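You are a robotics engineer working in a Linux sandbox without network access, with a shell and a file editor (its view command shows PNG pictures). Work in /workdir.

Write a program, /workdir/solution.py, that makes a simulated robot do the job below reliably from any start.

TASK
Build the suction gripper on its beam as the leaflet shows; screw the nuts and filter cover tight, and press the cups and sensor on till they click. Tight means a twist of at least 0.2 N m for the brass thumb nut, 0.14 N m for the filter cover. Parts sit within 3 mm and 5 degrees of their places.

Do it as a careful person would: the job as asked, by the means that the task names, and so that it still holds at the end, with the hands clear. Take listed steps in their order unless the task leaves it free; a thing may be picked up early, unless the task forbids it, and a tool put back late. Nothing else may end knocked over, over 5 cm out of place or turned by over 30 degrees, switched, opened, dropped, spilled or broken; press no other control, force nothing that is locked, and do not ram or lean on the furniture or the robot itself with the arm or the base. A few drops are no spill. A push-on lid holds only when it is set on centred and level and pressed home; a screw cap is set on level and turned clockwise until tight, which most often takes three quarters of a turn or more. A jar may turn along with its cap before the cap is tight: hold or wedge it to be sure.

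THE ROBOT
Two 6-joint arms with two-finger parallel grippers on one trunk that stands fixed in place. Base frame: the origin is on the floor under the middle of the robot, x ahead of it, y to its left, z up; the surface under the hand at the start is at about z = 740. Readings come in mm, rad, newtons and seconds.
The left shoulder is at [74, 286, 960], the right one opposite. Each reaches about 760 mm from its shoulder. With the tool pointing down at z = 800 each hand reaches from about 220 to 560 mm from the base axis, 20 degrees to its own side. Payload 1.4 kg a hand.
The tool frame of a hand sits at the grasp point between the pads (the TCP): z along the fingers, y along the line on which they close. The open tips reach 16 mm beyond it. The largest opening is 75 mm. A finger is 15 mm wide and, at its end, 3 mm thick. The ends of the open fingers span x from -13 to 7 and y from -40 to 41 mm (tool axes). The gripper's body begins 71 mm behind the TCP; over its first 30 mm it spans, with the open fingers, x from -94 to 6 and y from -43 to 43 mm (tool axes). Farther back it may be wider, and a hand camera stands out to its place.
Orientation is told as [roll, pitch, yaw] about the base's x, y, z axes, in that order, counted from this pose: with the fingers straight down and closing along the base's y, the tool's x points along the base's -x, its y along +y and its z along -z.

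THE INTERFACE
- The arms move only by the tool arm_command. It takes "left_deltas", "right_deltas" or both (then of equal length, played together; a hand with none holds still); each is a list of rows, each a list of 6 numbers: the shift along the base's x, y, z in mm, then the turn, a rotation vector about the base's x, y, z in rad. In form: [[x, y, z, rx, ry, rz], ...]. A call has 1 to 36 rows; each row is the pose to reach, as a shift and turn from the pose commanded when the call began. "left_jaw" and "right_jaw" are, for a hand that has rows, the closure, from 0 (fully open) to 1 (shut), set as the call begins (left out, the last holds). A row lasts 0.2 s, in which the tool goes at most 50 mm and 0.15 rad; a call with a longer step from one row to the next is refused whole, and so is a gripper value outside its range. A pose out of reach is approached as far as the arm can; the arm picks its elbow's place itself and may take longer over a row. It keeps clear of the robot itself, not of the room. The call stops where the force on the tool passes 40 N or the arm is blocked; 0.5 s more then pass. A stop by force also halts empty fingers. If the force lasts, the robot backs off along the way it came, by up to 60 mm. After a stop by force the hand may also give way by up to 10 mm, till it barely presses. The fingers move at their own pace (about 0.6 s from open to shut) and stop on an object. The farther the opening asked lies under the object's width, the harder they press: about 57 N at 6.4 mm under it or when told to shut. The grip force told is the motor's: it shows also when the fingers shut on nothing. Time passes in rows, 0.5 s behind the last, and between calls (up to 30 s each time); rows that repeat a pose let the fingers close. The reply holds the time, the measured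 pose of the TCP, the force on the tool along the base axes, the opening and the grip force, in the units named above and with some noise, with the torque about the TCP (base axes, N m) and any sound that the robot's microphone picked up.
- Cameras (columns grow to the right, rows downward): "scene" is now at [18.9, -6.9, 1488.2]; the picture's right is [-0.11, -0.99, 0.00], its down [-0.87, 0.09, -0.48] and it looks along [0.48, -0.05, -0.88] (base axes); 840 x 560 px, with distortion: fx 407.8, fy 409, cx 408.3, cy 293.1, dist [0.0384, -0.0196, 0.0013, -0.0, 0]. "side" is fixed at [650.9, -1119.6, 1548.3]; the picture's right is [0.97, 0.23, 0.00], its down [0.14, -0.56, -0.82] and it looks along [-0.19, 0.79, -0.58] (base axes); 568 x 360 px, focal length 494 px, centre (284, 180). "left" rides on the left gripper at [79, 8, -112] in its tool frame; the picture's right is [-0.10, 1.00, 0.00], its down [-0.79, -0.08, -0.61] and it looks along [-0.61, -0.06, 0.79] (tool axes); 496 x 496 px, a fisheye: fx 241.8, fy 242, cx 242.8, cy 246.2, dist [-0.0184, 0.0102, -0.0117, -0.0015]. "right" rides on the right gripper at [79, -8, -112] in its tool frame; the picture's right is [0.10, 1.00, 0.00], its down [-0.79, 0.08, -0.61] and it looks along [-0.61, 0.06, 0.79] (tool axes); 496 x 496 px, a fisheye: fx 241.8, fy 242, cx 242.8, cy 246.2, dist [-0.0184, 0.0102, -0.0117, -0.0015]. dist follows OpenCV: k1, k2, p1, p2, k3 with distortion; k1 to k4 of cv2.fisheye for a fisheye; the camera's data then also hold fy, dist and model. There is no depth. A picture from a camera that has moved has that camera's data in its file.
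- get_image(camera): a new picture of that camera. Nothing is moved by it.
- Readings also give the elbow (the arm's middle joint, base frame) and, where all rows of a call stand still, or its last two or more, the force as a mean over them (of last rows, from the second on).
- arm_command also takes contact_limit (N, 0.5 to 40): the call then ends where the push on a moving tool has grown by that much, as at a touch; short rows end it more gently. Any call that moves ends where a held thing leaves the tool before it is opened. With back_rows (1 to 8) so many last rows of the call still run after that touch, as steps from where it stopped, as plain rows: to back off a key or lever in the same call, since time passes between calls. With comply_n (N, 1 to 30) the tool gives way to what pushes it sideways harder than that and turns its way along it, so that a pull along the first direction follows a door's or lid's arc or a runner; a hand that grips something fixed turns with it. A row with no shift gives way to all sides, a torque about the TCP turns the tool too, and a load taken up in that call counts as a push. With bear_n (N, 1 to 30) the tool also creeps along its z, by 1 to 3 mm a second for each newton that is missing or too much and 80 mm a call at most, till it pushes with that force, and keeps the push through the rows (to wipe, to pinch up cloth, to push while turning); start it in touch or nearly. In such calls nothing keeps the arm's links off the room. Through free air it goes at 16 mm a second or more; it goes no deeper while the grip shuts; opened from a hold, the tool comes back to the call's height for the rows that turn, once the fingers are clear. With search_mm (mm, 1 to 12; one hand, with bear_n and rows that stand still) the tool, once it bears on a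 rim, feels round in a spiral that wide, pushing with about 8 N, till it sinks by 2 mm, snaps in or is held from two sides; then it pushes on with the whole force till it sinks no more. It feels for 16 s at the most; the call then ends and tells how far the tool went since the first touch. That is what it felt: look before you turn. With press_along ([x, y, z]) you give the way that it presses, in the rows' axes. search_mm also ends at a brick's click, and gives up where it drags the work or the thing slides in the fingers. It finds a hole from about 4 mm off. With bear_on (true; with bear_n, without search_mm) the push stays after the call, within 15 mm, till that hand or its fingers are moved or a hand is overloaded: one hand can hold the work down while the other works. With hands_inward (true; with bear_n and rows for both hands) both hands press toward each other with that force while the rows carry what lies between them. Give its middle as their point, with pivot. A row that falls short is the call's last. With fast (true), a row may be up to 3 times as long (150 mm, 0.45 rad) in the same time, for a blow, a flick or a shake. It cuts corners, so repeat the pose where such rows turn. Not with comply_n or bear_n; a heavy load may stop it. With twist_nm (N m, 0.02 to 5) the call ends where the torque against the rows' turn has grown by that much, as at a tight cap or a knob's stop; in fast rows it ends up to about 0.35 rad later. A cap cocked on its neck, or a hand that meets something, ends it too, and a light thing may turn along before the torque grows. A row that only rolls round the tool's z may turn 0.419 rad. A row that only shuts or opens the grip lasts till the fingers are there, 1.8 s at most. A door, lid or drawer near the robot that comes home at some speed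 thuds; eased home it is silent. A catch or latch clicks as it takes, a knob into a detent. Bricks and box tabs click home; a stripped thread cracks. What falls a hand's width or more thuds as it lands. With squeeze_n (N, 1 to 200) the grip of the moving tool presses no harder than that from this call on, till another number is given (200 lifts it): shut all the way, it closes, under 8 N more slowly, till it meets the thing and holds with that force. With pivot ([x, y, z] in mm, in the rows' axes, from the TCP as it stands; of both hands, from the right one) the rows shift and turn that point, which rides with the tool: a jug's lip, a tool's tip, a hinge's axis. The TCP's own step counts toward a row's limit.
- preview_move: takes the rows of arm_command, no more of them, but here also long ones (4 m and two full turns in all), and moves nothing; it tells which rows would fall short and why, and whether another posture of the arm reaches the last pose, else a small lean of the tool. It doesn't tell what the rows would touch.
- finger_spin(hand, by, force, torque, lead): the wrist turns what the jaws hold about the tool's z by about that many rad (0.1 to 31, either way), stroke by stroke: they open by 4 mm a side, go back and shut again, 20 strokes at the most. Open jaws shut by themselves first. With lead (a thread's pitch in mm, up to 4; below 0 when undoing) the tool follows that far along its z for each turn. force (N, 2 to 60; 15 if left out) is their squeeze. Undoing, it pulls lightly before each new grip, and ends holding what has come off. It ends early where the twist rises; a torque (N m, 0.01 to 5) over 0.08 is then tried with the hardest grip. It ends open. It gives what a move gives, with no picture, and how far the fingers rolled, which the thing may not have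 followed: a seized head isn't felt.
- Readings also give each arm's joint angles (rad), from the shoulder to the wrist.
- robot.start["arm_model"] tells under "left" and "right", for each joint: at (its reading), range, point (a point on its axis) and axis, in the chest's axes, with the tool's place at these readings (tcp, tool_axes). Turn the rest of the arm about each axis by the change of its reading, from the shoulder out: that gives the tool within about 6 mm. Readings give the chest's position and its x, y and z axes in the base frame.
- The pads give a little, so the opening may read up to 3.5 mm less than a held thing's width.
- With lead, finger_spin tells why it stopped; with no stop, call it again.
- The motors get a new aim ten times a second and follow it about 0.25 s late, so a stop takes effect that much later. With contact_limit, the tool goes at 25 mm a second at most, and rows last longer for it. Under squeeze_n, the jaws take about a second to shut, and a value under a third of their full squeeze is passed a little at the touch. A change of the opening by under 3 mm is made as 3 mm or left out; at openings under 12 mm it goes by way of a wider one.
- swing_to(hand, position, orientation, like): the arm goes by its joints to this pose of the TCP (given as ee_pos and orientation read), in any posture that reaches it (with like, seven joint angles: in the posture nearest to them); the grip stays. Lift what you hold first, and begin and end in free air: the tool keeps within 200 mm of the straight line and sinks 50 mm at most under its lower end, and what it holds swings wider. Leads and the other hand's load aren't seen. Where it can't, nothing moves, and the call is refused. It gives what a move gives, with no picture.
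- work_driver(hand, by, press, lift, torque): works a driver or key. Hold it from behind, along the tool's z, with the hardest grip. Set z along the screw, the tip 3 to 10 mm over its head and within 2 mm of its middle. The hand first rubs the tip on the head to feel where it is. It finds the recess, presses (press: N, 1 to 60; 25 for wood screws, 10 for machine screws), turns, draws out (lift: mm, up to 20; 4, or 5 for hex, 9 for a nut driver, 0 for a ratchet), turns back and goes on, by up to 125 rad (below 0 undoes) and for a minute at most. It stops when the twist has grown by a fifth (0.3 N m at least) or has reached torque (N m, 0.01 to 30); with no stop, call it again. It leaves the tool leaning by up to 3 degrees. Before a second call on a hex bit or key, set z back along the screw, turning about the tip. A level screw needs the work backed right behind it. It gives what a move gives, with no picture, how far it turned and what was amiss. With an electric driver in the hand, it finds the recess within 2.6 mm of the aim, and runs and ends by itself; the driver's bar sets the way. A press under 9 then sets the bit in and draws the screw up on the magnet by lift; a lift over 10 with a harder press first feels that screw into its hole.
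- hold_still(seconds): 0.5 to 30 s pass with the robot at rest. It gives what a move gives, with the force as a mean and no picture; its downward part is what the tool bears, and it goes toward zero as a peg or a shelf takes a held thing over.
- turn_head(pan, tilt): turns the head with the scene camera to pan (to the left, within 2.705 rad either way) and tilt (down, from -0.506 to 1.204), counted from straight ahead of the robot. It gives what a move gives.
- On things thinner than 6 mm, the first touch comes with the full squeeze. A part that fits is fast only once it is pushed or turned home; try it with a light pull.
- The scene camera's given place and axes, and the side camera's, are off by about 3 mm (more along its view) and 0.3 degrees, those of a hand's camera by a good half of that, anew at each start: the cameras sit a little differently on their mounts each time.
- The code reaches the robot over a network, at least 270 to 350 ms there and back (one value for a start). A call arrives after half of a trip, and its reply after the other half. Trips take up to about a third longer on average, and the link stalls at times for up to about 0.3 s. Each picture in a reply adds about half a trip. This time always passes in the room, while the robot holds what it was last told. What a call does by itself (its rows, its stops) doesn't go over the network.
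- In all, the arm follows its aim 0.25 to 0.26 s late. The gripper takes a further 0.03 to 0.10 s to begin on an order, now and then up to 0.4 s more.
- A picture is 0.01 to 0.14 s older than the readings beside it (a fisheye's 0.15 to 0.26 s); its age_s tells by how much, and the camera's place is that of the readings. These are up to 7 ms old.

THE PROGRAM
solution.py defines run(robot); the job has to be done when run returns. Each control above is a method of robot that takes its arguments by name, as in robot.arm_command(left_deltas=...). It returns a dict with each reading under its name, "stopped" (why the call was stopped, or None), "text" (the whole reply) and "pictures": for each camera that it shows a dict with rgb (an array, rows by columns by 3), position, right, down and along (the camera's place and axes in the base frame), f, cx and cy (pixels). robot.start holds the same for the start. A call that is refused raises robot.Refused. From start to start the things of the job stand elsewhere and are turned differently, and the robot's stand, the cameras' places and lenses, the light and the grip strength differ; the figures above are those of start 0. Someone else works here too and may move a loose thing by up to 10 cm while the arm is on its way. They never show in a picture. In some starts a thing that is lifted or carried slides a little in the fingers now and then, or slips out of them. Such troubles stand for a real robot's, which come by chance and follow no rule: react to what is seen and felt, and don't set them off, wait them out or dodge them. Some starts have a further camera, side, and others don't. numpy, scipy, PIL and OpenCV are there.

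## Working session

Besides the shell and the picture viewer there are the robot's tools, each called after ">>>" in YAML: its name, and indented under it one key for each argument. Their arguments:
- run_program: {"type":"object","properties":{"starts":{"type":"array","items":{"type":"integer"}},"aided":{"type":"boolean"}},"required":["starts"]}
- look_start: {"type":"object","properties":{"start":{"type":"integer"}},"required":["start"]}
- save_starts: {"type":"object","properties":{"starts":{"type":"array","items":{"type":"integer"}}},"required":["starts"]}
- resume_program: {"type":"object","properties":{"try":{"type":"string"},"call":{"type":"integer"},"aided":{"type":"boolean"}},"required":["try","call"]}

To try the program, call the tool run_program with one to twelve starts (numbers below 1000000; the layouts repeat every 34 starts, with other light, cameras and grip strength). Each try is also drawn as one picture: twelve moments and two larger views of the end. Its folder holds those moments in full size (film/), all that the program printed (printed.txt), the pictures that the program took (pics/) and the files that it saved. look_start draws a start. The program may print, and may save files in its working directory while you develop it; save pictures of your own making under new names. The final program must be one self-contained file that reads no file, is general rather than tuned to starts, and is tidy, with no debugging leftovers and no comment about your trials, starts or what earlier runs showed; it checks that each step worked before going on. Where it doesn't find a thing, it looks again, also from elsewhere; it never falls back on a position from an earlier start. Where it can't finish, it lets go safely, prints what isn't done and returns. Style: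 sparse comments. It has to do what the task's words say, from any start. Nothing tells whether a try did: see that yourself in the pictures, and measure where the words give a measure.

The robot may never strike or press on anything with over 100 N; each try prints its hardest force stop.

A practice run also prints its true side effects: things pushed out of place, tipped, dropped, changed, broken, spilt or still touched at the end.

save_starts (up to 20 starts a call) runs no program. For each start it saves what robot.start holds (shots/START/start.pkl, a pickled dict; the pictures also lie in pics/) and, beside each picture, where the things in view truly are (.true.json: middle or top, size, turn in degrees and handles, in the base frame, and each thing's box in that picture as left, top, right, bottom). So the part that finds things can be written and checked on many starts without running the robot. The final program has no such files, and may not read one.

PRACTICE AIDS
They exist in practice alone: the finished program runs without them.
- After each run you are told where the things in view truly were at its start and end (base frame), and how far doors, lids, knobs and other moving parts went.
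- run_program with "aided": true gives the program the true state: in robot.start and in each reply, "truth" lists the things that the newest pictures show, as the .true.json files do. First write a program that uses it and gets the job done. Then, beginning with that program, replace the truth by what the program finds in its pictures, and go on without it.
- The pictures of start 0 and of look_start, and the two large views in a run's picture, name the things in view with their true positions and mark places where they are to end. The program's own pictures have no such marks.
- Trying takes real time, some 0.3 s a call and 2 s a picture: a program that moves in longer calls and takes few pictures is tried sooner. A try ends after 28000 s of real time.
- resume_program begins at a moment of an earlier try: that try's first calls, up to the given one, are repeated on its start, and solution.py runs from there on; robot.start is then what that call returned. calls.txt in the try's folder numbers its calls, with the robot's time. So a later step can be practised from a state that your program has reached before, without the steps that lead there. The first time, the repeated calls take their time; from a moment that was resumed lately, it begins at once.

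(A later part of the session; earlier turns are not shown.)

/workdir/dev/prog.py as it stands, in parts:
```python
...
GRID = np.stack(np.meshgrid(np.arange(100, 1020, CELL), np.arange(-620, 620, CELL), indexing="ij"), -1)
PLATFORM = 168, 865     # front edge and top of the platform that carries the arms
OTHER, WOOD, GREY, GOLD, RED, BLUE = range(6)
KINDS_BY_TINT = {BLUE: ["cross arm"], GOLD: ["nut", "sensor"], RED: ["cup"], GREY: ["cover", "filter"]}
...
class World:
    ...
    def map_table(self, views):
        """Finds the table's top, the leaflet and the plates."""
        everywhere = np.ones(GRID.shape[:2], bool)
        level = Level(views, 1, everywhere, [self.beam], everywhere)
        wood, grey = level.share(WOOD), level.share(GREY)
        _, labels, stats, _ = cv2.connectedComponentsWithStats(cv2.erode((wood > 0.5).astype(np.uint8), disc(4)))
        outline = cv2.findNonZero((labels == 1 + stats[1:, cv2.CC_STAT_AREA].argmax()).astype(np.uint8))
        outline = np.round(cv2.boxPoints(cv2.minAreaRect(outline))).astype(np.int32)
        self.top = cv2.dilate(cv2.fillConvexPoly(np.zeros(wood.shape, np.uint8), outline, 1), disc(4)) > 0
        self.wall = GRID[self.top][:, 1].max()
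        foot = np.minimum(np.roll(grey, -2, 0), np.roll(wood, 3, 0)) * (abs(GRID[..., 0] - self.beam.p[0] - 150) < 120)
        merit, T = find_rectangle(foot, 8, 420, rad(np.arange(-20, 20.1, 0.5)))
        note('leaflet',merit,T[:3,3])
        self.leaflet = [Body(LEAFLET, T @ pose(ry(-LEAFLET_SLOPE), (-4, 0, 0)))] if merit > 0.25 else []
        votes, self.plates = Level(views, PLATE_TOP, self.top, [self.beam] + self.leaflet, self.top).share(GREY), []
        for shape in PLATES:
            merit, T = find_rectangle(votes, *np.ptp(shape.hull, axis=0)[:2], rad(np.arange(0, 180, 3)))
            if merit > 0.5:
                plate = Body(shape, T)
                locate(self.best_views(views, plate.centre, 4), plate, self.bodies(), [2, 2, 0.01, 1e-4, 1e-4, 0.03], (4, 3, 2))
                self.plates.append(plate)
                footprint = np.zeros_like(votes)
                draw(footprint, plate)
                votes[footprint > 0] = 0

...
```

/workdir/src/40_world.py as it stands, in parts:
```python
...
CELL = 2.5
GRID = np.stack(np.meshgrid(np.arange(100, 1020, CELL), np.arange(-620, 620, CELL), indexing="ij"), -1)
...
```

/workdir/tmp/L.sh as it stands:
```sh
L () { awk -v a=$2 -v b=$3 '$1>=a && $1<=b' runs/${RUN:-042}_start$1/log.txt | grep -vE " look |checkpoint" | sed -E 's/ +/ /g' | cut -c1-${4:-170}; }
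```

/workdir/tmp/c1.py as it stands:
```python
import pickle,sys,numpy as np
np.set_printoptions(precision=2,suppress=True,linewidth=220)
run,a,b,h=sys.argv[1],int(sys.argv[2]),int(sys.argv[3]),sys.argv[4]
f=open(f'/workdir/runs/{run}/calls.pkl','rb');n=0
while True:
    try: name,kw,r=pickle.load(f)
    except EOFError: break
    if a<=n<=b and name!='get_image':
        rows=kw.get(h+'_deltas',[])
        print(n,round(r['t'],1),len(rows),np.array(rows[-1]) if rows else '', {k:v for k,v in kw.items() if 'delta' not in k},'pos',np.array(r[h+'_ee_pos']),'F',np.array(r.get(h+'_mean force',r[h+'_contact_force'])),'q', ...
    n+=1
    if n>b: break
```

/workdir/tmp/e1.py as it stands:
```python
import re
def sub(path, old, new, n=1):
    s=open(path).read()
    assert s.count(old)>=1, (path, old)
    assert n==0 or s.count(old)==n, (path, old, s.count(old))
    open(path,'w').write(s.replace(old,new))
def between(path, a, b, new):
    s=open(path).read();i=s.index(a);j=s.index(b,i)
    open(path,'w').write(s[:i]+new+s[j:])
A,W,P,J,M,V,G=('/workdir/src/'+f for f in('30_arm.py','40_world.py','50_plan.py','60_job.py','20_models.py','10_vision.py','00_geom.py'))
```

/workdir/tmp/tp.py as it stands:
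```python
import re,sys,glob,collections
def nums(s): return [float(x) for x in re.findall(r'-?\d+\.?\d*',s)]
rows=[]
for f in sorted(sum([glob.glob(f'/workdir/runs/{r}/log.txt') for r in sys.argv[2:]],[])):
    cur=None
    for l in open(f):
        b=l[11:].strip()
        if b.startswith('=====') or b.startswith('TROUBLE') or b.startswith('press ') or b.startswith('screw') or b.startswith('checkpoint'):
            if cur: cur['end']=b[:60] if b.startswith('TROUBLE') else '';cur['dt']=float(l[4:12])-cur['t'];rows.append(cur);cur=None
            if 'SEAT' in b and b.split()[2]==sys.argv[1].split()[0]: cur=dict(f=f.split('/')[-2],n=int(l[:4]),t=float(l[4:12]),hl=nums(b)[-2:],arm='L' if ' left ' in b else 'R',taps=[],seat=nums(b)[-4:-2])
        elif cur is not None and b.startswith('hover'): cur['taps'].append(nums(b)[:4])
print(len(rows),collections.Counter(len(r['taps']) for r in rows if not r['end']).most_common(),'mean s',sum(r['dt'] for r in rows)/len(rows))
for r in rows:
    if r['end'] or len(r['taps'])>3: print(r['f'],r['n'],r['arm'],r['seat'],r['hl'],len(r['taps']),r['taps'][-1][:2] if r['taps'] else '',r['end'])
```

```bash
cd /workdir; grep -h "out of reach" runs/043_start{14,22,29,44}/log.txt runs/045_start3/log.txt | cut -c1-330 | awk 'NR<4||NR%4==0' | head -16; export RUN=043; . tmp/L.sh; python3 tmp/c1.py 043_start29 1722 1730 right | cut -c1-260
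```

```text
 862 2046.6    ! left hand out of reach, approached as far as the arm can=row 2 (row 2: the arm would meet the robot's body; short by 6.0 mm and 0.017 rad)
1558 3514.6    ! right hand out of reach, approached as far as the arm can=row 2 (row 2: the arm would meet the robot's body; short by 3.0 mm and 0.017 rad)
1634 3662.6    ! right hand out of reach, approached as far as the arm can=row 3 (row 3: the arm would meet the robot's body; short by 4.0 mm and 0.0 rad)
1724 3709.4    ! right hand out of reach, approached as far as the arm can=row 4 (row 4: the arm would meet the robot's body; short by 10.0 mm and 0.0 rad)
 593 1476.0    ! right hand out of reach, approached as far as the arm can=row 1 (row 1: the arm would meet the robot's body; short by 8.0 mm and 0.035 rad)
 597 1480.1    ! right hand out of reach, approached as far as the arm can=row 1 (row 1: the arm would meet the robot's body; short by 5.0 mm and 0.017 rad)
 601 1484.2    ! right hand out of reach, approached as far as the arm can=row 1 (row 1: the arm would meet the robot's body; short by 7.0 mm and 0.017 rad)
 680 1685.1    ! left hand out of reach, approached as far as the arm can=row 6 (row 6: the arm would meet the robot's body; short by 8.0 mm and 0.0 rad)
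1722 3707.4 14 [-195.49 -207.92  -69.3    -0.31    0.04   -0.65] {'right_jaw': 0.5733333333333333} pos [235.9 -97.2 805.7] F [1.6 0.4 0.4] q [0.822, 0.079, 2.519, 0.164, 1.461, -0.211] None
1724 3709.4 8 [ -1.01   3.81 -30.46   0.     0.     0.  ] {} pos [232.7 -92.7 789.8] F [ 0.5 -0.8  0.9] q [0.846, 0.14, 2.539, 0.079, 1.473, -0.19] None
1725 3710.4 2 [-3.25 -7.57 -3.7  -0.02  0.01 -0.01] {} pos [232.6 -92.7 789.7] F [ 0.5 -0.9  1.1] q [0.846, 0.14, 2.539, 0.079, 1.473, -0.19] None
1726 3711.4 2 [-2.45 -7.48 -3.39 -0.02  0.   -0.01] {} pos [232.5 -92.8 789.7] F [0.7 0.4 1.4] q [0.846, 0.14, 2.539, 0.079, 1.473, -0.19] None
1727 3712.6 2 [ 1.68  0.87 -0.19  0.01 -0.01  0.  ] {} pos [232.4 -92.8 789.6] F [ 0.6 -0.9  1.2] q [0.846, 0.14, 2.539, 0.079, 1.473, -0.19] None
1728 3715.0 8 [ 0.52 -0.06 29.8   0.    0.    0.  ] {} pos [229.  -97.8 812.4] F [-0.3 -0.6 -0.2] q [0.845, 0.047, 2.512, 0.218, 1.475, -0.19] None
1729 3716.9 5 [-4.38 -5.39  1.94 -0.02  0.01 -0.  ] {} pos [ 224.4 -102.9  814.8] F [ 0.3 -0.4  0. ] q [0.845, 0.031, 2.51, 0.257, 1.475, -0.188] None
1730 3720.9 16 [ 11.16  10.89 -10.92   0.04  -0.06   1.04] {'right_jaw': 0.5733333333333333} pos [236.3 -91.8 803.7] F [ 0.2  0.3 -0.6] q [0.789, 0.173, 2.393, 0.428, 1.197, -1.269] None
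```

```bash
cd /workdir; python3 tmp/tp.py nut "04[35]_*" | cut -c1-160 | head -14; export RUN=043; . tmp/L.sh; for a in "22 406 480" "14 539 600" "5 505 560" "36 475 530"; do set -- $a; echo "== $1"; L $1 $2 $3 150 | grep -E "hover|read|twirl|held nut" | head -17; done
```

```text
58 [(1, 29), (3, 14), (2, 4), (9, 2), (10, 1), (8, 1)] mean s 70.37241379310345
043_start14 539 L [548.0, -68.0] [-38.0, 40.0] 10 [3.25, -1.0] 
043_start22 406 L [491.0, 169.0] [-15.0, 30.0] 10 [3.25, -1.12] TROUBLE Trouble('the nut does not find its pin')
043_start29 349 L [498.0, 113.0] [-22.0, 20.0] 8 [1.62, 1.38] 
043_start3 371 L [499.0, 81.0] [-30.0, 20.0] 0  TROUBLE Moved('the nut is not where it was')
043_start36 427 L [592.0, 113.0] [-22.0, 30.0] 0  TROUBLE Moved('the nut is not in the fingers')
043_start36 475 L [592.0, 113.0] [-22.0, 30.0] 6 [5.0, 0.0] TROUBLE Trouble('the nut does not sit on its seat')
043_start44 588 R [445.0, -166.0] [22.0, 50.0] 0  TROUBLE Trouble('the right arm fell short')
043_start5 387 L [498.0, 74.0] [-30.0, 20.0] 0  TROUBLE Moved('the nut is not where it was')
043_start5 505 L [497.0, -18.0] [-38.0, 25.0] 9 [-2.62, 0.0] 
045_start15 66 R [492.0, -69.0] [30.0, 20.0] 0  TROUBLE Moved('the nut is not in the fingers')
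045_start27 90 L [490.0, -159.0] [-45.0, 45.0] 9 [-2.0, 0.0] 
== 22
 422 1027.6 held nut 0.59 74 [ 0.16 -0.04 0.12 0.02 -0.12 -0. ] 23.5 range 0.0 -0.0
 426 1033.3 held nut 0.58 65 [ 0.03 -0.02 0.04 0.16 -0.02 -0. ] 23.5 range 0.0 -0.0
 431 1041.3 hover [1.25 0. ] [ 1.24 0.57 13.77] [0.06 0.1 ] [([496.0, 167.0, 815.0], 1, -15.0, [808.0, 822.0])]
 432 1046.0 read [-3.61 2.22 6.84]
 433 1046.0 held nut 0.29 68 [-0.05 0.01 1.48 0.02 0.11 -0. ] 23.5 range 0.0 -0.0
 433 1046.0 twirl nut [-4.45 0.99 8.51] 4.12 [ 3.85 -0.83 0.2 ] 23.5 [([493.0, 166.0, 809.0], 0, -15.0, [802.0, 816.0])]
 441 1058.8 held nut 0.61 66 [-0.1 0.06 0.03 0.39 0.9 -0.02] 23.5 range 0.0 -0.0
 446 1067.0 hover [2.5 0. ] [-5.19 -0.18 7.97] [ 2.88 -0.12] [([493.0, 166.0, 809.0], 0, -15.0, [802.0, 816.0])]
 447 1071.7 read [-5.11 -0.19 7.83]
 448 1071.7 held nut 0.62 67 [-0.05 0.04 -0.07 0.22 0.46 -0.01] 23.5 range 0.0 -0.0
 448 1071.7 twirl nut [-4.9 -0.01 8.35] 1.76 [ 3.45 -1.66 1.2 ] 23.5 [([493.0, 166.0, 809.0], 0, -15.0, [802.0, 816.0])]
 456 1083.7 held nut 0.62 66 [-0.03 -0.02 -0.05 0.21 0.32 -0.01] 23.5 range 0.0 -0.0
 461 1092.0 hover [-0.5 0. ] [-5.7 0.14 7.91] [ 1.74 -0.3 ] [([493.0, 166.0, 809.0], 0, -15.0, [802.0, 816.0])]
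 462 1096.7 read [-5.18 0.02 8.32]
 463 1096.7 held nut 0.6 66 [-0.09 0.01 -0.03 0.15 0.37 -0.01] 23.5 range 0.0 -0.0
 463 1096.7 twirl nut [-5.03 0.03 8.45] 1.41 [ 4.15 -1.58 1. ] 23.5 [([493.0, 166.0, 809.0], 0, -15.0, [802.0, 816.0])]
 471 1111.0 held nut 0.63 66 [-0.06 0. 0.04 0.25 0.34 -0.02] 23.5 range 0.0 -0.0
== 14
 548 1375.9 held nut 0.52 62 [-0.4 0.25 -1.09 0.41 0.38 0. ] 24.6 range 0.0 -0.0
 553 1383.3 held nut 0.48 64 [-0.05 0.07 -0.01 0.24 0.14 0. ] 24.6 range 0.0 -0.0
 558 1391.5 hover [1.25 0. ] [ 1.44 -0.05 15.01] [ 0.09 -0.78] [([539.0, -67.0, 818.0], 1, -26.0, [811.0, 825.0])]
 559 1396.2 read [-3.29 -0.04 9.46]
 560 1396.2 held nut 0.58 60 [-0.15 -0.04 -0.06 0.2 0.28 0. ] 24.6 range 0.0 -0.0
 560 1396.2 twirl nut [-2.87 -0.83 10.94] 0.7 [ 4.21 -0.55 0.6 ] 24.6 [([536.0, -65.0, 815.0], 1, -26.0, [808.0, 822.0])]
 566 1405.2 held nut 0.56 60 [-0.1 0.06 0.05 0.1 0.03 -0. ] 24.6 range 0.0 -0.0
 571 1413.4 hover [2.38 0. ] [ 0.74 0.07 12.45] [-0.02 -0.29] [([540.0, -66.0, 816.0], 2, -26.0, [808.0, 823.0])]
 572 1418.1 read [-0.89 0.13 10.46]
 573 1418.1 held nut 0.59 59 [-0.09 -0. -0.02 0.1 0.14 0. ] 24.6 range 0.0 -0.0
 573 1418.1 twirl nut [-0.76 0.79 11.08] 0.6 [ 5.65 -0.96 1.7 ] 24.6 [([539.0, -65.0, 815.0], 1, -26.0, [808.0, 822.0])]
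 581 1430.1 held nut 0.56 62 [-0.12 0.09 0.04 0.05 0. -0. ] 24.6 range 0.0 -0.0
 586 1438.5 hover [-0.5 0. ] [-2.26 0.06 13.5 ] [-0.24 0.32] [([538.0, -64.0, 816.0], 1, -26.0, [808.0, 823.0])]
 587 1443.1 read [-1.67 0.91 11.36]
 588 1443.1 held nut 0.57 59 [-0.08 0.05 0. 0.04 0. -0. ] 24.2 range 0.0 -0.0
 588 1443.1 twirl nut [-1.87 0.72 11.27] 0.42 [ 6.07 -0.51 2.6 ] 24.2 [([539.0, -65.0, 815.0], 1, -26.0, [808.0, 822.0])]
 594 1452.1 held nut 0.57 58 [-0.06 0.06 0.04 -0.01 -0.05 -0. ] 24.2 range 0.0 -0.0
== 5
 520 1204.3 held nut 0.7 73 [-0.16 -0.28 0.42 -0.06 -0.23 0. ] 24.2 range 0.0 -0.0
 525 1211.7 held nut 0.67 70 [-0.08 -0.01 0.09 0.03 -0.18 0. ] 24.2 range 0.0 -0.0
 528 1216.8 hover [0.75 0. ] [ 1.02 0.29 13.92] [-0.27 -0.12] [([496.0, -19.0, 816.0], 1, 63.0, [809.0, 823.0])]
 529 1221.5 read [ 1.71 1.27 13.75]
 530 1221.5 held nut 0.69 69 [-0.05 0.02 0.04 -0.03 -0.24 0. ] 24.2 range 0.0 -0.0
 530 1221.5 twirl nut [ 1.1 1.84 12.75] 0.3 [6.1 0.27 1. ] 24.2 [([496.0, -19.0, 815.0], 0, 63.0, [808.0, 822.0])]
 538 1233.2 held nut 0.68 70 [ 0.02 0.03 0.01 -0.03 -0.12 0. ] 24.2 range 0.0 -0.0
 540 1236.8 hover [1.88 0. ] [ 2.3 -0.1 13.55] [-0.14 0.21] [([495.0, -21.0, 815.0], 2, 63.0, [808.0, 822.0])]
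 541 1241.5 read [ 0.08 0.74 11.09]
 542 1241.5 held nut 0.66 71 [-0.09 -0.02 0.02 0.11 0.1 -0. ] 24.2 range 0.0 -0.0
 542 1241.5 twirl nut [ 0.46 0.56 12.24] 0.24 [ 3.11 -0.77 0.4 ] 24.2 [([495.0, -19.0, 815.0], 1, 63.0, [808.0, 822.0])]
 550 1253.2 held nut 0.69 69 [-0.02 -0.06 0.03 0.11 0.08 -0. ] 24.2 range 0.0 -0.0
 552 1257.0 hover [-1. 0.] [-0.57 0.2 13.44] [0.23 0.5 ] [([495.0, -18.0, 816.0], 0, 63.0, [809.0, 823.0])]
 553 1261.7 read [-0.57 0.5 13.44]
 554 1261.7 held nut 0.67 70 [-0.02 -0. -0. 0.12 0.09 0. ] 24.1 range 0.0 -0.0
 554 1261.7 twirl nut [-0.56 1.9 12.99] 0.46 [ 2.03 -0.84 0.3 ] 24.1 [([495.0, -17.0, 815.0], 0, 62.0, [808.0, 822.0])]
== 36
 489 1137.5 held nut 0.3 68 [-0.12 0.05 -0.54 0. -0.06 -0. ] 23.6 range 0.0 -0.0
 496 1147.7 held nut 0.32 69 [ 0.16 -0.03 -0.11 0.05 0.03 0. ] 23.6 range 0.0 -0.0
 497 1150.0 hover [1.25 0. ] [ 1.45 0.15 14.05] [ 0.06 -0.18] [([598.0, 113.0, 819.0], 180, -58.0, [811.0, 826.0])]
 498 1154.8 read [ 0.53 0.1 11.52]
 499 1154.8 held nut 0.3 69 [ 0.17 0.01 -0.05 0.01 -0.01 -0. ] 23.5 range 0.0 -0.0
 499 1154.8 twirl nut [ 0.15 -0.14 10.54] 0.36 [ 0.01 -0.54 0.5 ] 23.5 [([598.0, 113.0, 815.0], 179, -58.0, [808.0, 822.0])]
 507 1166.9 held nut 0.32 69 [ 0.16 -0.01 -0.07 0.04 0.02 -0. ] 23.5 range 0.0 -0.0
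 512 1175.4 hover [2.5 0. ] [ 2.03 -0.04 13.81] [0.21 0.13] [([599.0, 112.0, 819.0], 179, -58.0, [811.0, 826.0])]
 513 1180.1 read [1.13 0.03 9.62]
 514 1180.1 held nut 0.33 69 [ 0.16 -0.03 -0.06 -0. -0.04 0. ] 23.5 range 0.0 -0.0
 514 1180.1 twirl nut [ 1.75 0.02 10.03] 0.28 [ 0.34 -0.83 -0.9 ] 23.5 [([599.0, 113.0, 815.0], 179, -58.0, [808.0, 822.0])]
 517 1185.0 held nut 0.32 69 [ 0.15 -0.01 -0.05 -0. -0.06 0. ] 23.5 range 0.0 -0.0
 519 1188.7 hover [-0.5 0. ] [-0.89 -0.01 14.51] [0.16 0.13] [([595.0, 115.0, 819.0], 179, -57.0, [811.0, 826.0])]
 520 1193.5 read [-5.09 0.19 2.11]
 521 1193.5 held nut 0.24 73 [ 0.03 0.03 -0.13 -0. 0.04 0. ] 23.5 range 0.0 -0.0
 521 1193.5 twirl nut [-5.14 0.21 1.49] 1.25 [ 0.62 -0.18 -1.6 ] 23.5 [([593.0, 116.0, 806.0], 178, -58.0, [798.0, 814.0])]
 529 1206.3 held nut 0.31 69 [ 0.14 0.02 -0.1 -0. -0.02 0. ] 23.5 range 0.0 -0.0
```

```bash
cd /workdir/tmp; cat > e51.py <<'E'
from e1 import *
sub(W,'''        outline = np.round(cv2.boxPoints(cv2.minAreaRect(outline))).astype(np.int32)
''','''        self.wall = GRID[0, outline[..., 0].max(), 1] + 2 * CELL
        outline = np.round(cv2.boxPoints(cv2.minAreaRect(outline))).astype(np.int32)
''')
sub(W,'        self.wall = GRID[self.top][:, 1].max()\n','')
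sub(W,'PLATFORM = 168, 865     # front edge and top of the platform that carries the arms\n','')
E
python3 e51.py; sed -n 1,45p ../src/00_geom.py; python3 tp.py cup "../runs/043_*" 2>&1 | tail -3; cd ..; python3 tmp/tp.py cup "04[35]_*" | cut -c1-150
```

```text
"""Assembles the suction gripper: cross arms, thumb nuts, cups, filter, cover and sensor.

Lengths are in mm, angles in rad, poses are 4x4 matrices in the base frame.
"""
import os

os.environ.setdefault("OMP_NUM_THREADS", "1")
os.environ.setdefault("OPENBLAS_NUM_THREADS", "1")

import copy
import functools
import itertools
from collections import Counter, namedtuple

import cv2
import numpy as np
from scipy.ndimage import gaussian_filter, maximum_filter1d
from scipy.optimize import linear_sum_assignment
from scipy.spatial.transform import Rotation

TABLE, TABLE_SEEN = 740.0, 741.0    # where things rest, and where the surface is seen
UP = np.array([0.0, 0.0, 1.0])
norm = np.linalg.norm
rad = np.radians


class Trouble(Exception):
    """A step did not work and may be tried again."""


class Moved(Trouble):
    """A thing is not where it was thought to be."""


# ---------------------------------------------------------------- geometry

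def unit(v):
    v = np.asarray(v, float)
    return v / (norm(v, axis=-1, keepdims=True) + 1e-12)


def wrap(angle, period=2 * np.pi):
    return (angle + period / 2) % period - period / 2


043_start9 755 L [603.0, 121.0] [-15.0, 30.0] 0  TROUBLE Moved('the cup has turned in the fingers')
043_start9 784 L [604.0, 121.0] [-15.0, 30.0] 1 [0.0, 0.0] TROUBLE Moved('the cup has turned in the fingers')
043_start9 1162 L [491.0, 28.0] [-30.0, 20.0] 1 [0.0, 0.0] TROUBLE Moved('the cup has turned in the fingers')
125 [(1, 86), (2, 7), (3, 4), (5, 1), (4, 1)] mean s 57.11999999999999
043_start14 854 L [605.0, 117.0] [-15.0, 30.0] 0  TROUBLE Trouble('the left arm fell short')
043_start21 776 R [603.0, -78.0] [22.0, 35.0] 0  TROUBLE Trouble('the hand does not get to the cup')
043_start21 841 R [603.0, 15.0] [30.0, 50.0] 0  TROUBLE Trouble('the right hand met something')
043_start21 868 L [603.0, 107.0] [-22.0, 35.0] 0  TROUBLE Moved('the cup has turned in the fingers')
043_start21 936 L [603.0, 15.0] [-30.0, 45.0] 1 [0.0, 0.0] TROUBLE Moved('the cup has turned in the fingers')
043_start21 1267 L [491.0, 15.0] [-30.0, 20.0] 5 [1.12, 0.0] 
043_start21 1674 R [491.0, -77.0] [83.0, 50.0] 14 [1.38, -0.38] TROUBLE Trouble('the cup does not find its pin')
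043_start22 954 L [547.0, 77.0] [-22.0, 25.0] 1 [0.0, 0.0] TROUBLE Trouble('the cup does not sit on its seat')
043_start22 1337 R [547.0, 77.0] [38.0, 40.0] 0  TROUBLE Moved('the cup has turned in the fingers')
043_start22 1551 R [435.0, -108.0] [30.0, 0.0] 0  TROUBLE Trouble('the right arm fell short')
043_start22 1629 R [435.0, -16.0] [90.0, 10.0] 0  TROUBLE Trouble('the right arm fell short')
043_start29 771 L [554.0, 113.0] [-22.0, 25.0] 2 [-0.5, -0.12] TROUBLE Moved('the cup has turned in the fingers')
043_start29 949 L [553.0, 20.0] [-30.0, 30.0] 0  TROUBLE Moved('the cup is not in the fingers')
043_start29 975 R [553.0, 20.0] [30.0, 35.0] 1 [0.0, 0.0] TROUBLE Moved('the cup is not in the fingers')
043_start3 1343 L [443.0, 82.0] [-30.0, 20.0] 2 [0.12, 0.12] TROUBLE Moved('the cup has turned in the fingers')
043_start3 1395 L [443.0, 82.0] [-30.0, 20.0] 1 [0.0, 0.0] TROUBLE Moved('the cup has turned in the fingers')
043_start3 1435 L [443.0, 81.0] [-30.0, 20.0] 2 [-0.5, -0.12] TROUBLE Moved('the cup has turned in the fingers')
043_start33 945 R [498.0, 24.0] [38.0, 25.0] 2 [0.0, 0.0] TROUBLE Trouble('the cup does not sit on its seat')
043_start33 1397 L [386.0, 117.0] [-30.0, 20.0] 6 [1.5, 0.0] TROUBLE Moved('the cup has turned in the fingers')
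043_start9 676 R [603.0, -157.0] [15.0, 30.0] 4 [0.62, 0.25] 
043_start9 755 L [603.0, 121.0] [-15.0, 30.0] 0  TROUBLE Moved('the cup has turned in the fingers')
043_start9 784 L [604.0, 121.0] [-15.0, 30.0] 1 [0.0, 0.0] TROUBLE Moved('the cup has turned in the fingers')
043_start9 1162 L [491.0, 28.0] [-30.0, 20.0] 1 [0.0, 0.0] TROUBLE Moved('the cup has turned in the fingers')
045_start15 239 R [436.0, -69.0] [30.0, 20.0] 0  TROUBLE Moved('the cup is not in the fingers')
045_start24 250 L [440.0, 77.0] [-30.0, 20.0] 3 [-0.62, 0.0] TROUBLE Moved('the cup has turned in the fingers')
045_start3 254 R [442.0, -11.0] [38.0, 20.0] 0  TROUBLE Moved('the cup is not in the fingers')
045_start5 310 L [441.0, 74.0] [-30.0, 20.0] 0  TROUBLE Moved('the cup is not where it was')
045_start6 245 R [439.0, 73.0] [45.0, 25.0] 2 [0.0, 0.0] TROUBLE Moved('the cup has turned in the fingers')
```

```bash
cd /workdir; export RUN=043; . tmp/L.sh; for a in "3 1343 1470" "9 755 830" "29 771 815"; do set -- $a; echo "== $1"; L $1 $2 $3 170 | grep -E "=====|closed|hover|TAP|touched|TROUBLE|held cup|slid|  !" | cut -c1-150| head -60; done
```

```text
== 3
1343 3163.3 ===== 0.1 cup at [389. 41.] tilt 0 left h((0, 0, 13), None, 0) o39 pick(-38,20) -> SEAT [443. 82.] (-30,20)
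1353 3187.0 closed 20.4 1.0 [([384.0, 32.0, 752.0], 1, -55.0, [740.0, 763.0])]
1356 3192.0 held cup 0.84 80 [ 0.61 -0.92 -1.86 -0.15 0.46 -0. ] 20.4 range 0.67 -0.62
1358 3194.8 held cup 0.85 83 [ 0.74 -0.51 -0.82 -0.09 0.2 -0. ] 20.4 range -0.06 -0.62
1363 3201.9 held cup 0.87 82 [ 0.81 -0.51 -0.74 -0.15 0.09 0. ] 20.4 range -0.06 -0.62
1367 3207.1 held cup 0.86 85 [ 0.84 -0.62 -0.82 -0.1 0.06 0. ] 20.4 range 0.06 -0.62
1369 3209.3 held cup 0.88 83 [ 0.78 -0.56 -0.77 -0.07 0.09 0. ] 20.4 range 0.01 -0.62
1369 3209.3 hover [0. 0.] [-0.42 -0.19] [ 0.94 -0.21 12.06] [0.36 0.31] [([437.0, 73.0, 837.0], 0, -48.0, [825.0, 848.0])]
1371 3211.7 held cup 0.29 78 [ 0.13 -0.16 0.34 0.12 0.09 -0. ] 20.4 range -1.14 -0.63
1371 3211.7 slid? 0.79 78 [ 0.55 -0.36 2.39 -2.91 -5.4 -0.05]
1371 3211.7 TAP [0. 0.] [-0.42 -0.19] [ 0.07 -0.1 8.11] 8.17 [-4.86 0.09] [([435.0, 74.0, 833.0], 6, -48.0, [820.0, 846.0])]
1371 3211.7 touched [-0.11 -0.22]
1378 3221.8 held cup 0.77 84 [-0.07 -0.08 0.25 -0.18 -0.59 0.01] 20.4 range -1.42 -0.62
1378 3221.8 hover [0.12 0.12] [ 0.28 -0.02] [ 1.5 -0.02 11.52] [-5.74 -0.13] [([436.0, 74.0, 837.0], 7, -48.0, [824.0, 850.0])]
1380 3224.2 held cup 0.08 69 [-0.18 0.16 0.61 0.06 0.12 0. ] 20.0 range -1.64 -0.63
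1380 3224.2 slid? 0.75 65 [ -1.98 1.27 4.91 -8.66 -14.23 -0.3 ]
1380 3224.2 TAP [0.12 0.12] [ 0.28 -0.02] [ 0.6 -0.07 7.34] 7.86 [-20.69 0.28] [([433.0, 76.0, 831.0], 24, -48.0, [815.0, 846.0])]
1380 3224.2 touched [-0.16 0.02]
1384 3231.2 TROUBLE Moved('the cup has turned in the fingers')
1387 3235.1 held cup 0.5 58 [-0.44 0.42 0.55 -0.42 -0.7 -0.03] 20.0 range -2.09 -0.62
1387 3235.1 slid? 0.67 53 [-0.55 0.24 0.92 -1.69 -2.53 -0.15]
1387 3235.1 ===== unload 3.6 cup at [440. 84.] tilt 25 left h((0, 0, 13), None, 0) o37 pick(-31,20) -> [340. 137.5] (-30,0)
1389 3239.3 held cup 0.71 69 [-0.65 0.36 1.17 -0.26 -0.21 -0.04] 20.0 range -1.68 -0.84
1389 3239.3 slid? 0.72 67 [-0.74 0.31 1.27 -0.37 -0.54 -0.02]
1395 3249.9 ===== 0.1 cup at [340. 139.] tilt 0 left h((0, 0, 13), None, 0) o39 pick(-30,20) -> SEAT [443. 82.] (-30,20)
1403 3263.8 closed 20.4 1.9 [([334.0, 129.0, 752.0], 1, -45.0, [740.0, 763.0])]
1406 3268.8 held cup 0.85 80 [ 0.49 -0.84 0.34 -0.03 -0.01 -0. ] 20.4 range -0.82 -0.62
1408 3271.4 held cup 0.87 86 [ 0.27 -0.16 -0.2 0.06 -0.12 -0. ] 20.4 range -0.95 -0.61
1412 3277.0 held cup 0.86 86 [ 0.22 -0.22 -0.2 0.06 0.05 -0. ] 20.4 range -0.91 -0.62
1417 3283.4 held cup 0.86 85 [ 0.28 -0.22 -0.29 0.02 0.04 -0. ] 20.4 range -0.83 -0.62
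1417 3283.4 hover [0. 0.] [ 0.44 -0.05] [ 1.78 -0.07 11.96] [0.39 0.27] [([437.0, 73.0, 837.0], 1, -46.0, [825.0, 848.0])]
1419 3285.6 held cup 0.14 77 [-0.08 0.04 0.26 0.06 0.11 -0. ] 20.4 range -1.3 -0.63
1419 3285.6 slid? 0.77 74 [ -1.42 1.11 5.13 -7.41 -13.25 0.11]
1419 3285.6 TAP [0. 0.] [ 0.44 -0.05] [0.95 0.06 7.05] 7.88 [-13.38 -0.01] [([434.0, 74.0, 832.0], 14, -45.0, [818.0, 846.0])]
1419 3285.6 touched [-0.32 0.01]
1423 3292.6 TROUBLE Moved('the cup has turned in the fingers')
1426 3296.4 held cup 0.46 62 [ 0.27 -0.19 0.41 -0.33 -0.42 -0.04] 20.4 range -1.23 -0.62
1426 3296.4 slid? 0.65 55 [-1.01 0.63 1.59 -2.4 -3.79 -0.07]
1426 3296.4 ===== unload 3.3 cup at [440. 83.] tilt 18 left h((0, 0, 13), None, 0) o37 pick(-30,20) -> [340. 137.5] (-30,5)
1428 3300.6 held cup 0.68 71 [-0.6 0.42 1.01 0.11 0.28 -0.02] 20.4 range -1.55 -0.79
1428 3300.6 slid? 0.69 71 [-0.55 0.38 0.93 0.32 0.68 -0.01]
1435 3312.4 ===== 0.1 cup at [339. 136.] tilt 0 left h((0, 0, 13), None, 0) o39 pick(-30,20) -> SEAT [443. 81.] (-30,20)
1447 3334.1 closed 20.4 1.7 [([333.0, 126.0, 751.0], 1, -43.0, [740.0, 763.0])]
1450 3339.1 held cup 0.87 84 [ 0.65 -0.85 -0.98 -0.06 0.11 0. ] 20.4 range 0.18 -0.62
1452 3342.0 held cup 0.88 82 [ 0.71 -0.46 -0.69 -0. 0.09 -0. ] 20.4 range -0.24 -0.61
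1454 3344.1 held cup 0.88 85 [ 0.33 -0.26 -0.38 0.04 0.11 0. ] 20.4 range -0.71 -0.62
1454 3344.1 hover [0. 0.] [-0.11 0.13] [ 1.31 0.11 12.3 ] [ 0.32 -0.09] [([437.0, 73.0, 837.0], 1, -44.0, [826.0, 848.0])]
1456 3346.4 held cup 0.62 81 [-1.32 0.9 2.15 -0.07 -0.3 -0. ] 20.4 range -3.73 -0.63
1456 3346.4 slid? 0.83 80 [ 0.16 -0.23 1.53 -1.27 -2.59 -0.01]
1456 3346.4 TAP [0. 0.] [-0.11 0.13] [-0.23 0.17 8.16] 7.95 [-1.73 -0.33] [([435.0, 74.0, 833.0], 2, -43.0, [821.0, 845.0])]
1456 3346.4 touched [0.26 0.1 ]
1462 3355.1 held cup 0.85 79 [ 0.11 -0.17 -0.05 -0.1 -0.26 -0. ] 20.4 range -1.14 -0.61
1462 3355.1 hover [-0.5 -0.12] [ 0.1 -0.28] [ 1.64 -0.29 12.54] [-2.59 -0.2 ] [([436.0, 73.0, 838.0], 3, -43.0, [826.0, 850.0])]
1464 3357.4 held cup 0.15 75 [-0.12 0.08 0.58 0.1 0.22 -0. ] 20.4 range -1.63 -0.63
1464 3357.4 slid? 0.71 74 [ -1.36 1.13 4.27 -6.6 -11.57 0.01]
1464 3357.4 TAP [-0.5 -0.12] [ 0.1 -0.28] [ 0.91 -0.13 7.79] 8.58 [-14.64 -0.27] [([434.0, 74.0, 832.0], 13, -41.0, [818.0, 846.0])]
1464 3357.4 touched [ 0.09 -0.28]
1466 3361.1 TROUBLE Moved('the cup has turned in the fingers')
1469 3364.9 held cup 0.66 63 [-0.55 0.38 0.65 -0.09 -0.08 -0.03] 20.0 range -2.22 -0.62
1469 3364.9 slid? 0.66 63 [-0.74 0.49 0.86 -0.17 -0.22 -0.02]
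== 9
 755 1895.9 ===== 0.9 cup at [ 436. -128.] tilt 0 left h((0, 0, 13), None, 0) o39 pick(-45,30) -> SEAT [603. 121.] (-15,30)
 765 1921.4 closed 20.2 0.8 [([438.0, -133.0, 760.0], 11, 171.0, [746.0, 774.0])]
 768 1927.8 held cup 0.52 84 [ 0.37 -0.5 -0.91 0.11 0.55 0. ] 20.2 range -1.86 -0.45
 768 1927.8 slid? 0.73 82 [ 3.29 -1.5 -0.81 3.35 12.22 0.02]
 770 1933.1 held cup 0.67 84 [ 2.69 -0.99 -0.76 0.26 0.05 -0.01] 20.2 range -0.34 -0.24
 770 1933.1 slid? 0.84 39 [ 1.62 -0.63 -0.17 0.92 2.92 -0.01]
 770 1933.1 TROUBLE Moved('the cup has turned in the fingers')
 773 1938.1 held cup 0.61 81 [ 2.07 -0.79 -0.66 0.13 0.01 -0. ] 20.2 range -0.99 -0.25
 773 1938.1 slid? 0.81 39 [ 1.43 -0.59 0.05 1.07 3.95 0.01]
 773 1938.1 ===== unload 3.7 cup at [601. 118.] tilt 1 left h((0, 0, 13), None, 0) o37 pick(-16,40) -> [430. 300.] (0,40)
 775 1943.8 held cup 0.57 80 [ 2.01 -0.19 -0.59 0.08 -0.07 -0.01] 20.2 range -1.19 -0.29
 775 1943.8 slid? 0.68 75 [ 3.81 -0.18 -0.74 0.07 1.32 -0.01]
 784 1958.7 ===== 0.9 cup at [287. 6.] tilt 0 left h((0, 0, 13), None, 0) o39 pick(-52,30) -> SEAT [604. 121.] (-15,30)
 796 1982.2 closed 20.2 1.8 [([282.0, 0.0, 751.0], 0, 31.0, [740.0, 763.0])]
 799 1988.8 held cup 0.83 84 [ 0.74 -0.62 -0.18 0.05 -0.28 -0. ] 20.2 range -1.78 -0.46
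 801 1992.1 held cup 0.88 83 [ 0.59 -0.26 -0.34 0.08 -0.11 -0. ] 20.2 range -1.93 -0.46
 804 1996.3 held cup 0.87 82 [ 0.81 -0.23 -0.44 -0.02 -0.06 -0. ] 20.2 range -1.74 -0.46
 807 2000.4 held cup 0.82 82 [-0.04 -0.01 0.15 -0.1 -0.48 -0.01] 20.2 range -2.74 -0.47
 807 2000.4 hover [0. 0.] [-0.26 -0.21] [ 0.6 -0.27 11.22] [-0.11 -0.91] [([597.0, 117.0, 836.0], 1, 68.0, [825.0, 848.0])]
 809 2003.1 held cup 0.16 76 [ 0.24 -0.08 -0.35 -0. -0.12 -0. ] 20.2 range -2.16 -0.48
 809 2003.1 slid? 0.83 76 [ -1.66 0.54 5.1 -4.28 -17.03 -0.14]
 809 2003.1 TAP [0. 0.] [-0.26 -0.21] [ 0.79 -0. 7.51] 7.98 [-16.5 -1.21] [([594.0, 118.0, 832.0], 17, 66.0, [817.0, 846.0])]
 809 2003.1 touched [-0.63 -0.19]
 813 2010.7 TROUBLE Moved('the cup has turned in the fingers')
 816 2014.5 held cup 0.8 75 [-0.85 0.31 0.82 -0.22 -0.55 -0.05] 20.2 range -3.85 -0.46
 816 2014.5 ===== unload 3.1 cup at [601. 122.] tilt 17 left h((0, 0, 13), None, 0) o37 pick(-15,30) -> [357.5 0. ] (-45,15)
 818 2020.6 held cup 0.76 74 [-0.52 0.58 0.73 -0.2 -0.23 0. ] 20.2 range -1.81 -0.66
 825 2032.5 ===== 0.9 cup at [434. 299.] tilt 0 left h((0, 0, 13), None, 0) o39 pick(0,30) -> SEAT [604. 122.] (-15,30)
== 29
 771 1860.3 ===== 0.8 cup at [426. 55.] tilt 0 left h((0, 0, 13), None, 0) o39 pick(-75,25) -> SEAT [554. 113.] (-22,25)
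 783 1887.0 closed 20.4 0.6 [([422.0, 58.0, 751.0], 0, -77.0, [740.0, 763.0])]
 786 1893.2 held cup 0.82 91 [ 0.04 -0.17 0.11 -0.09 -0.47 -0. ] 20.7 range -2.09 -0.55
 788 1895.8 held cup 0.86 92 [-0.15 0.04 0.08 0.19 -0.07 -0. ] 20.7 range -2.17 -0.56
 793 1902.4 held cup 0.83 88 [ 0.31 -0.15 -0.2 0.01 -0. 0. ] 20.4 range -1.72 -0.55
 798 1908.5 held cup 0.82 88 [ 0.44 -0.24 -0.34 -0.03 -0.05 0. ] 20.4 range -1.41 -0.56
 801 1911.9 held cup 0.82 92 [ 0.52 -0.28 -0.38 0.04 -0.04 0. ] 20.7 range -1.44 -0.55
 801 1911.9 hover [0. 0.] [0.18 0.06] [ 1.53 0.11 12.82] [-0.5 0.86] [([554.0, 114.0, 836.0], 1, -24.0, [825.0, 848.0])]
 803 1914.1 held cup 0.09 86 [ 0.01 -0.01 0.06 0.02 0.03 -0. ] 20.4 range -2.05 -0.55
 803 1914.1 slid? 0.83 81 [ 1.99 -0.88 2.74 1.38 3.05 -0.08]
 803 1914.1 TAP [0. 0.] [0.18 0.06] [ 0.78 0.19 11.07] 11.64 [3.48 0.8 ] [([553.0, 114.0, 833.0], 4, -22.0, [821.0, 845.0])]
 805 1916.3 held cup 0.85 85 [ 2.03 -1.01 -1.36 0.22 0.28 -0.02] 20.7 range 0.41 -0.53
 805 1916.3 TAP [0. 0.] [0.18 0.06] [ 0.74 0.18 10.66] 11.2 [3.86 0.71] [([554.0, 114.0, 833.0], 5, -22.0, [821.0, 845.0])]
 810 1922.2 held cup 0.8 85 [ 1.89 -0.85 -0.58 0.29 0.58 -0.02] 20.7 range -0.16 -0.54
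 810 1922.2 hover [-0.5 -0.12] [-1.09 -0.24] [-0.2 -0.22 11.1 ] [4.66 0.81] [([553.0, 114.0, 833.0], 6, -21.0, [820.0, 845.0])]
 812 1924.4 held cup 0.54 84 [-0.04 0.14 -0.1 0.04 -0.02 -0.01] 20.7 range -2.28 -0.53
 812 1924.4 slid? 0.77 78 [ 2.1 -0.78 -0.51 2.51 6.32 -0.18]
 812 1924.4 TAP [-0.5 -0.12] [-1.09 -0.24] [-0.54 -0.01 10.41] 10.01 [11.37 0.89] [([553.0, 114.0, 832.0], 12, -21.0, [819.0, 846.0])]
 814 1926.7 held cup 0.75 76 [ 2.27 -1.08 -1.1 0.55 1.16 -0.08] 20.7 range 0.44 -0.53
 814 1926.7 TAP [-0.5 -0.12] [-1.09 -0.24] [-0.42 0.01 10.14] 9.84 [12.6 0.83] [([554.0, 114.0, 832.0], 17, -22.0, [818.0, 846.0])]
 814 1926.7 touched [ 1.82 -0.4 ]
```

```bash
cd /workdir; cat > tmp/tq.py <<'E'
import glob,re,sys,numpy as np
def nums(s): return [float(x) for x in re.findall(r'-?\d+\.?\d*',s.split('[(')[0])]
for f in sorted(sum((glob.glob(f'/workdir/runs/{g}/log.txt') for g in sys.argv[1:]),[])):
    seq=[];head=None
    def flush(end):
        if len(seq)>1 or (seq and end): print(f.split('/')[-2][-11:],head,' | '.join(seq),end)
    for l in open(f):
        if '=====' in l or ' press ' in l: flush('');seq=[];head=l.split()[0]+(' L' if 'left' in l else ' R')
        elif 'TROUBLE' in l: flush(l.split('(')[-1][9:22]);seq=[]
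        elif ' hover ' in l: v=nums(l)[2:];t0=v[7] if len(v)>8 else None;first=True
        elif ' TAP ' in l:
            v=nums(l)[2:];s=f'({v[2]:.1f},{v[3]:.1f}) z{v[6]:.1f} t{v[8]-t0:+.0f}'
            if first: seq.append(s)
            else: seq[-1]+=f'/z{v[6]:.1f} t{v[8]-t0:+.0f}'
            first=False
        elif 'touched' in l: seq[-1]+=f' >{nums(l)[2]:.1f}'
E
python3 tmp/tq.py "04[235]_*" | cut -c1-330
```

```text
043_start21 936 L (-0.9,0.6) z8.8 t+6 >0.1 has turned in
043_start21 1267 L (-0.1,-0.2) z8.6 t+0 >0.5 | (-0.7,0.1) z8.3 t+0 >-0.4 | (0.1,0.4) z8.1 t+0 >0.2 | (-1.1,-0.6) z7.9 t+0 >-1.1 | (1.5,-0.0) z4.5 t+1/z3.1 t+1 
043_start21 1674 R (0.9,-2.9) z12.7 t+0/z12.7 t+0 | (0.4,-0.0) z12.6 t+0/z12.1 t+0 | (-0.7,0.2) z14.6 t-0/z13.8 t-0 | (0.1,-0.3) z12.7 t+0/z12.7 t+0 | (1.0,0.2) z13.2 t-0/z12.4 t-0 | (0.1,0.8) z13.2 t+0/z12.2 t+0 | (0.2,0.8) z12.2 t+0/z12.0 t-0 | (-0.5,-0.0) z11.9 t-0/z12.3 t-0 | (0.2,0.7) z11.5 t+0/z12.2 t-0 | (0.3,0.8) z12.0 t
043_start22 856 R (0.4,-0.2) z8.7 t+3 >1.4 | (0.3,0.0) z3.8 t-3 
043_start22 954 L (-0.2,0.2) z4.0 t-5 does not sit 
043_start29 771 L (0.2,0.1) z11.1 t+4/z10.7 t+4 | (-1.1,-0.2) z10.4 t+7/z10.1 t+8 >1.8 has turned in
043_start3 811 R (-0.0,-0.1) z9.3 t+1/z9.1 t+5 >1.5 | (-0.3,-0.0) z2.3 t-5 
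043_start3 1343 L (-0.4,-0.2) z8.1 t-5 >-0.1 | (0.3,-0.0) z7.3 t-15 >-0.2 has turned in
043_start3 1395 L (0.4,-0.1) z7.0 t-14 >-0.3 has turned in
043_start3 1435 L (-0.1,0.1) z8.2 t-2 >0.3 | (0.1,-0.3) z7.8 t-12 >0.1 has turned in
043_start33 945 R (-2.2,-0.3) z2.0 t+1/z-2.8 t+1 | (-1.5,-0.1) z5.6 t+0 does not sit 
043_start33 1397 L (-0.1,0.2) z8.5 t+1 >0.4 | (-0.7,-0.1) z8.0 t+0 >-0.6 | (0.2,-0.4) z7.9 t+0 >0.2 | (-0.7,0.4) z8.2 t+0 >-0.3 | (0.6,0.0) z7.2 t-0 >0.3 | (2.0,0.0) z10.3 t+1/z10.5 t+1 has turned in
043_start5 876 L (-0.6,0.2) z8.7 t+1 >0.1 | (-0.3,0.1) z3.7 t+0 
043_start5 947 R (0.4,-0.0) z9.6 t+0/z9.4 t+0 >1.7 | (-0.6,-0.1) z7.9 t+0 >-0.6 | (0.7,-0.0) z2.7 t+1 
043_start5 1290 R (0.7,0.1) z8.8 t+7 >1.7 | (0.4,-0.0) z3.4 t+1 
043_start5 1517 L (0.0,-0.2) z10.6 t+0/z10.9 t+0 | (-0.3,-0.1) z10.9 t+0/z11.1 t+0 | (0.9,0.1) z5.1 t+1 
043_start9 676 R (-0.2,0.0) z7.5 t-4 >-0.7 | (0.9,-0.3) z9.2 t+0/z9.5 t+4 >3.1 | (-0.1,-0.1) z8.0 t+0 >0.1 | (0.8,0.4) z2.8 t+1 
043_start9 784 L (-0.3,-0.2) z7.5 t-16 >-0.6 has turned in
043_start9 1162 L (-1.0,-0.1) z7.9 t-13 >-0.9 has turned in
045_start0 230 R (-0.1,-2.0) z9.6 t+0/z9.8 t+0 >1.2 | (0.6,-0.0) z4.3 t-5/z4.2 t-6 
045_start22 194 R (-0.2,-0.2) z7.9 t-0 >-0.1 | (0.5,0.2) z2.6 t-3 
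045_start24 181 L (-0.2,-0.3) z8.3 t+0 >0.2 | (0.5,-0.1) z8.8 t+0 >1.0 | (-0.7,0.1) z4.2 t-0 
045_start24 250 L (0.2,0.2) z10.7 t+0/z10.9 t+0 | (-0.6,-0.7) z11.4 t+0/z11.8 t+1 | (-0.2,-0.1) z10.2 t+9/z10.8 t+9 has turned in
045_start5 189 L (-0.3,-0.2) z10.1 t+0/z9.9 t+1 >1.1 | (-0.5,-0.2) z8.8 t+1 >-0.0 | (-0.2,0.1) z4.8 t+1 
045_start6 245 R (-0.0,0.1) z10.3 t+4/z10.3 t+5 >3.2 | (-0.2,0.1) z8.5 t-4 >0.6 has turned in
```

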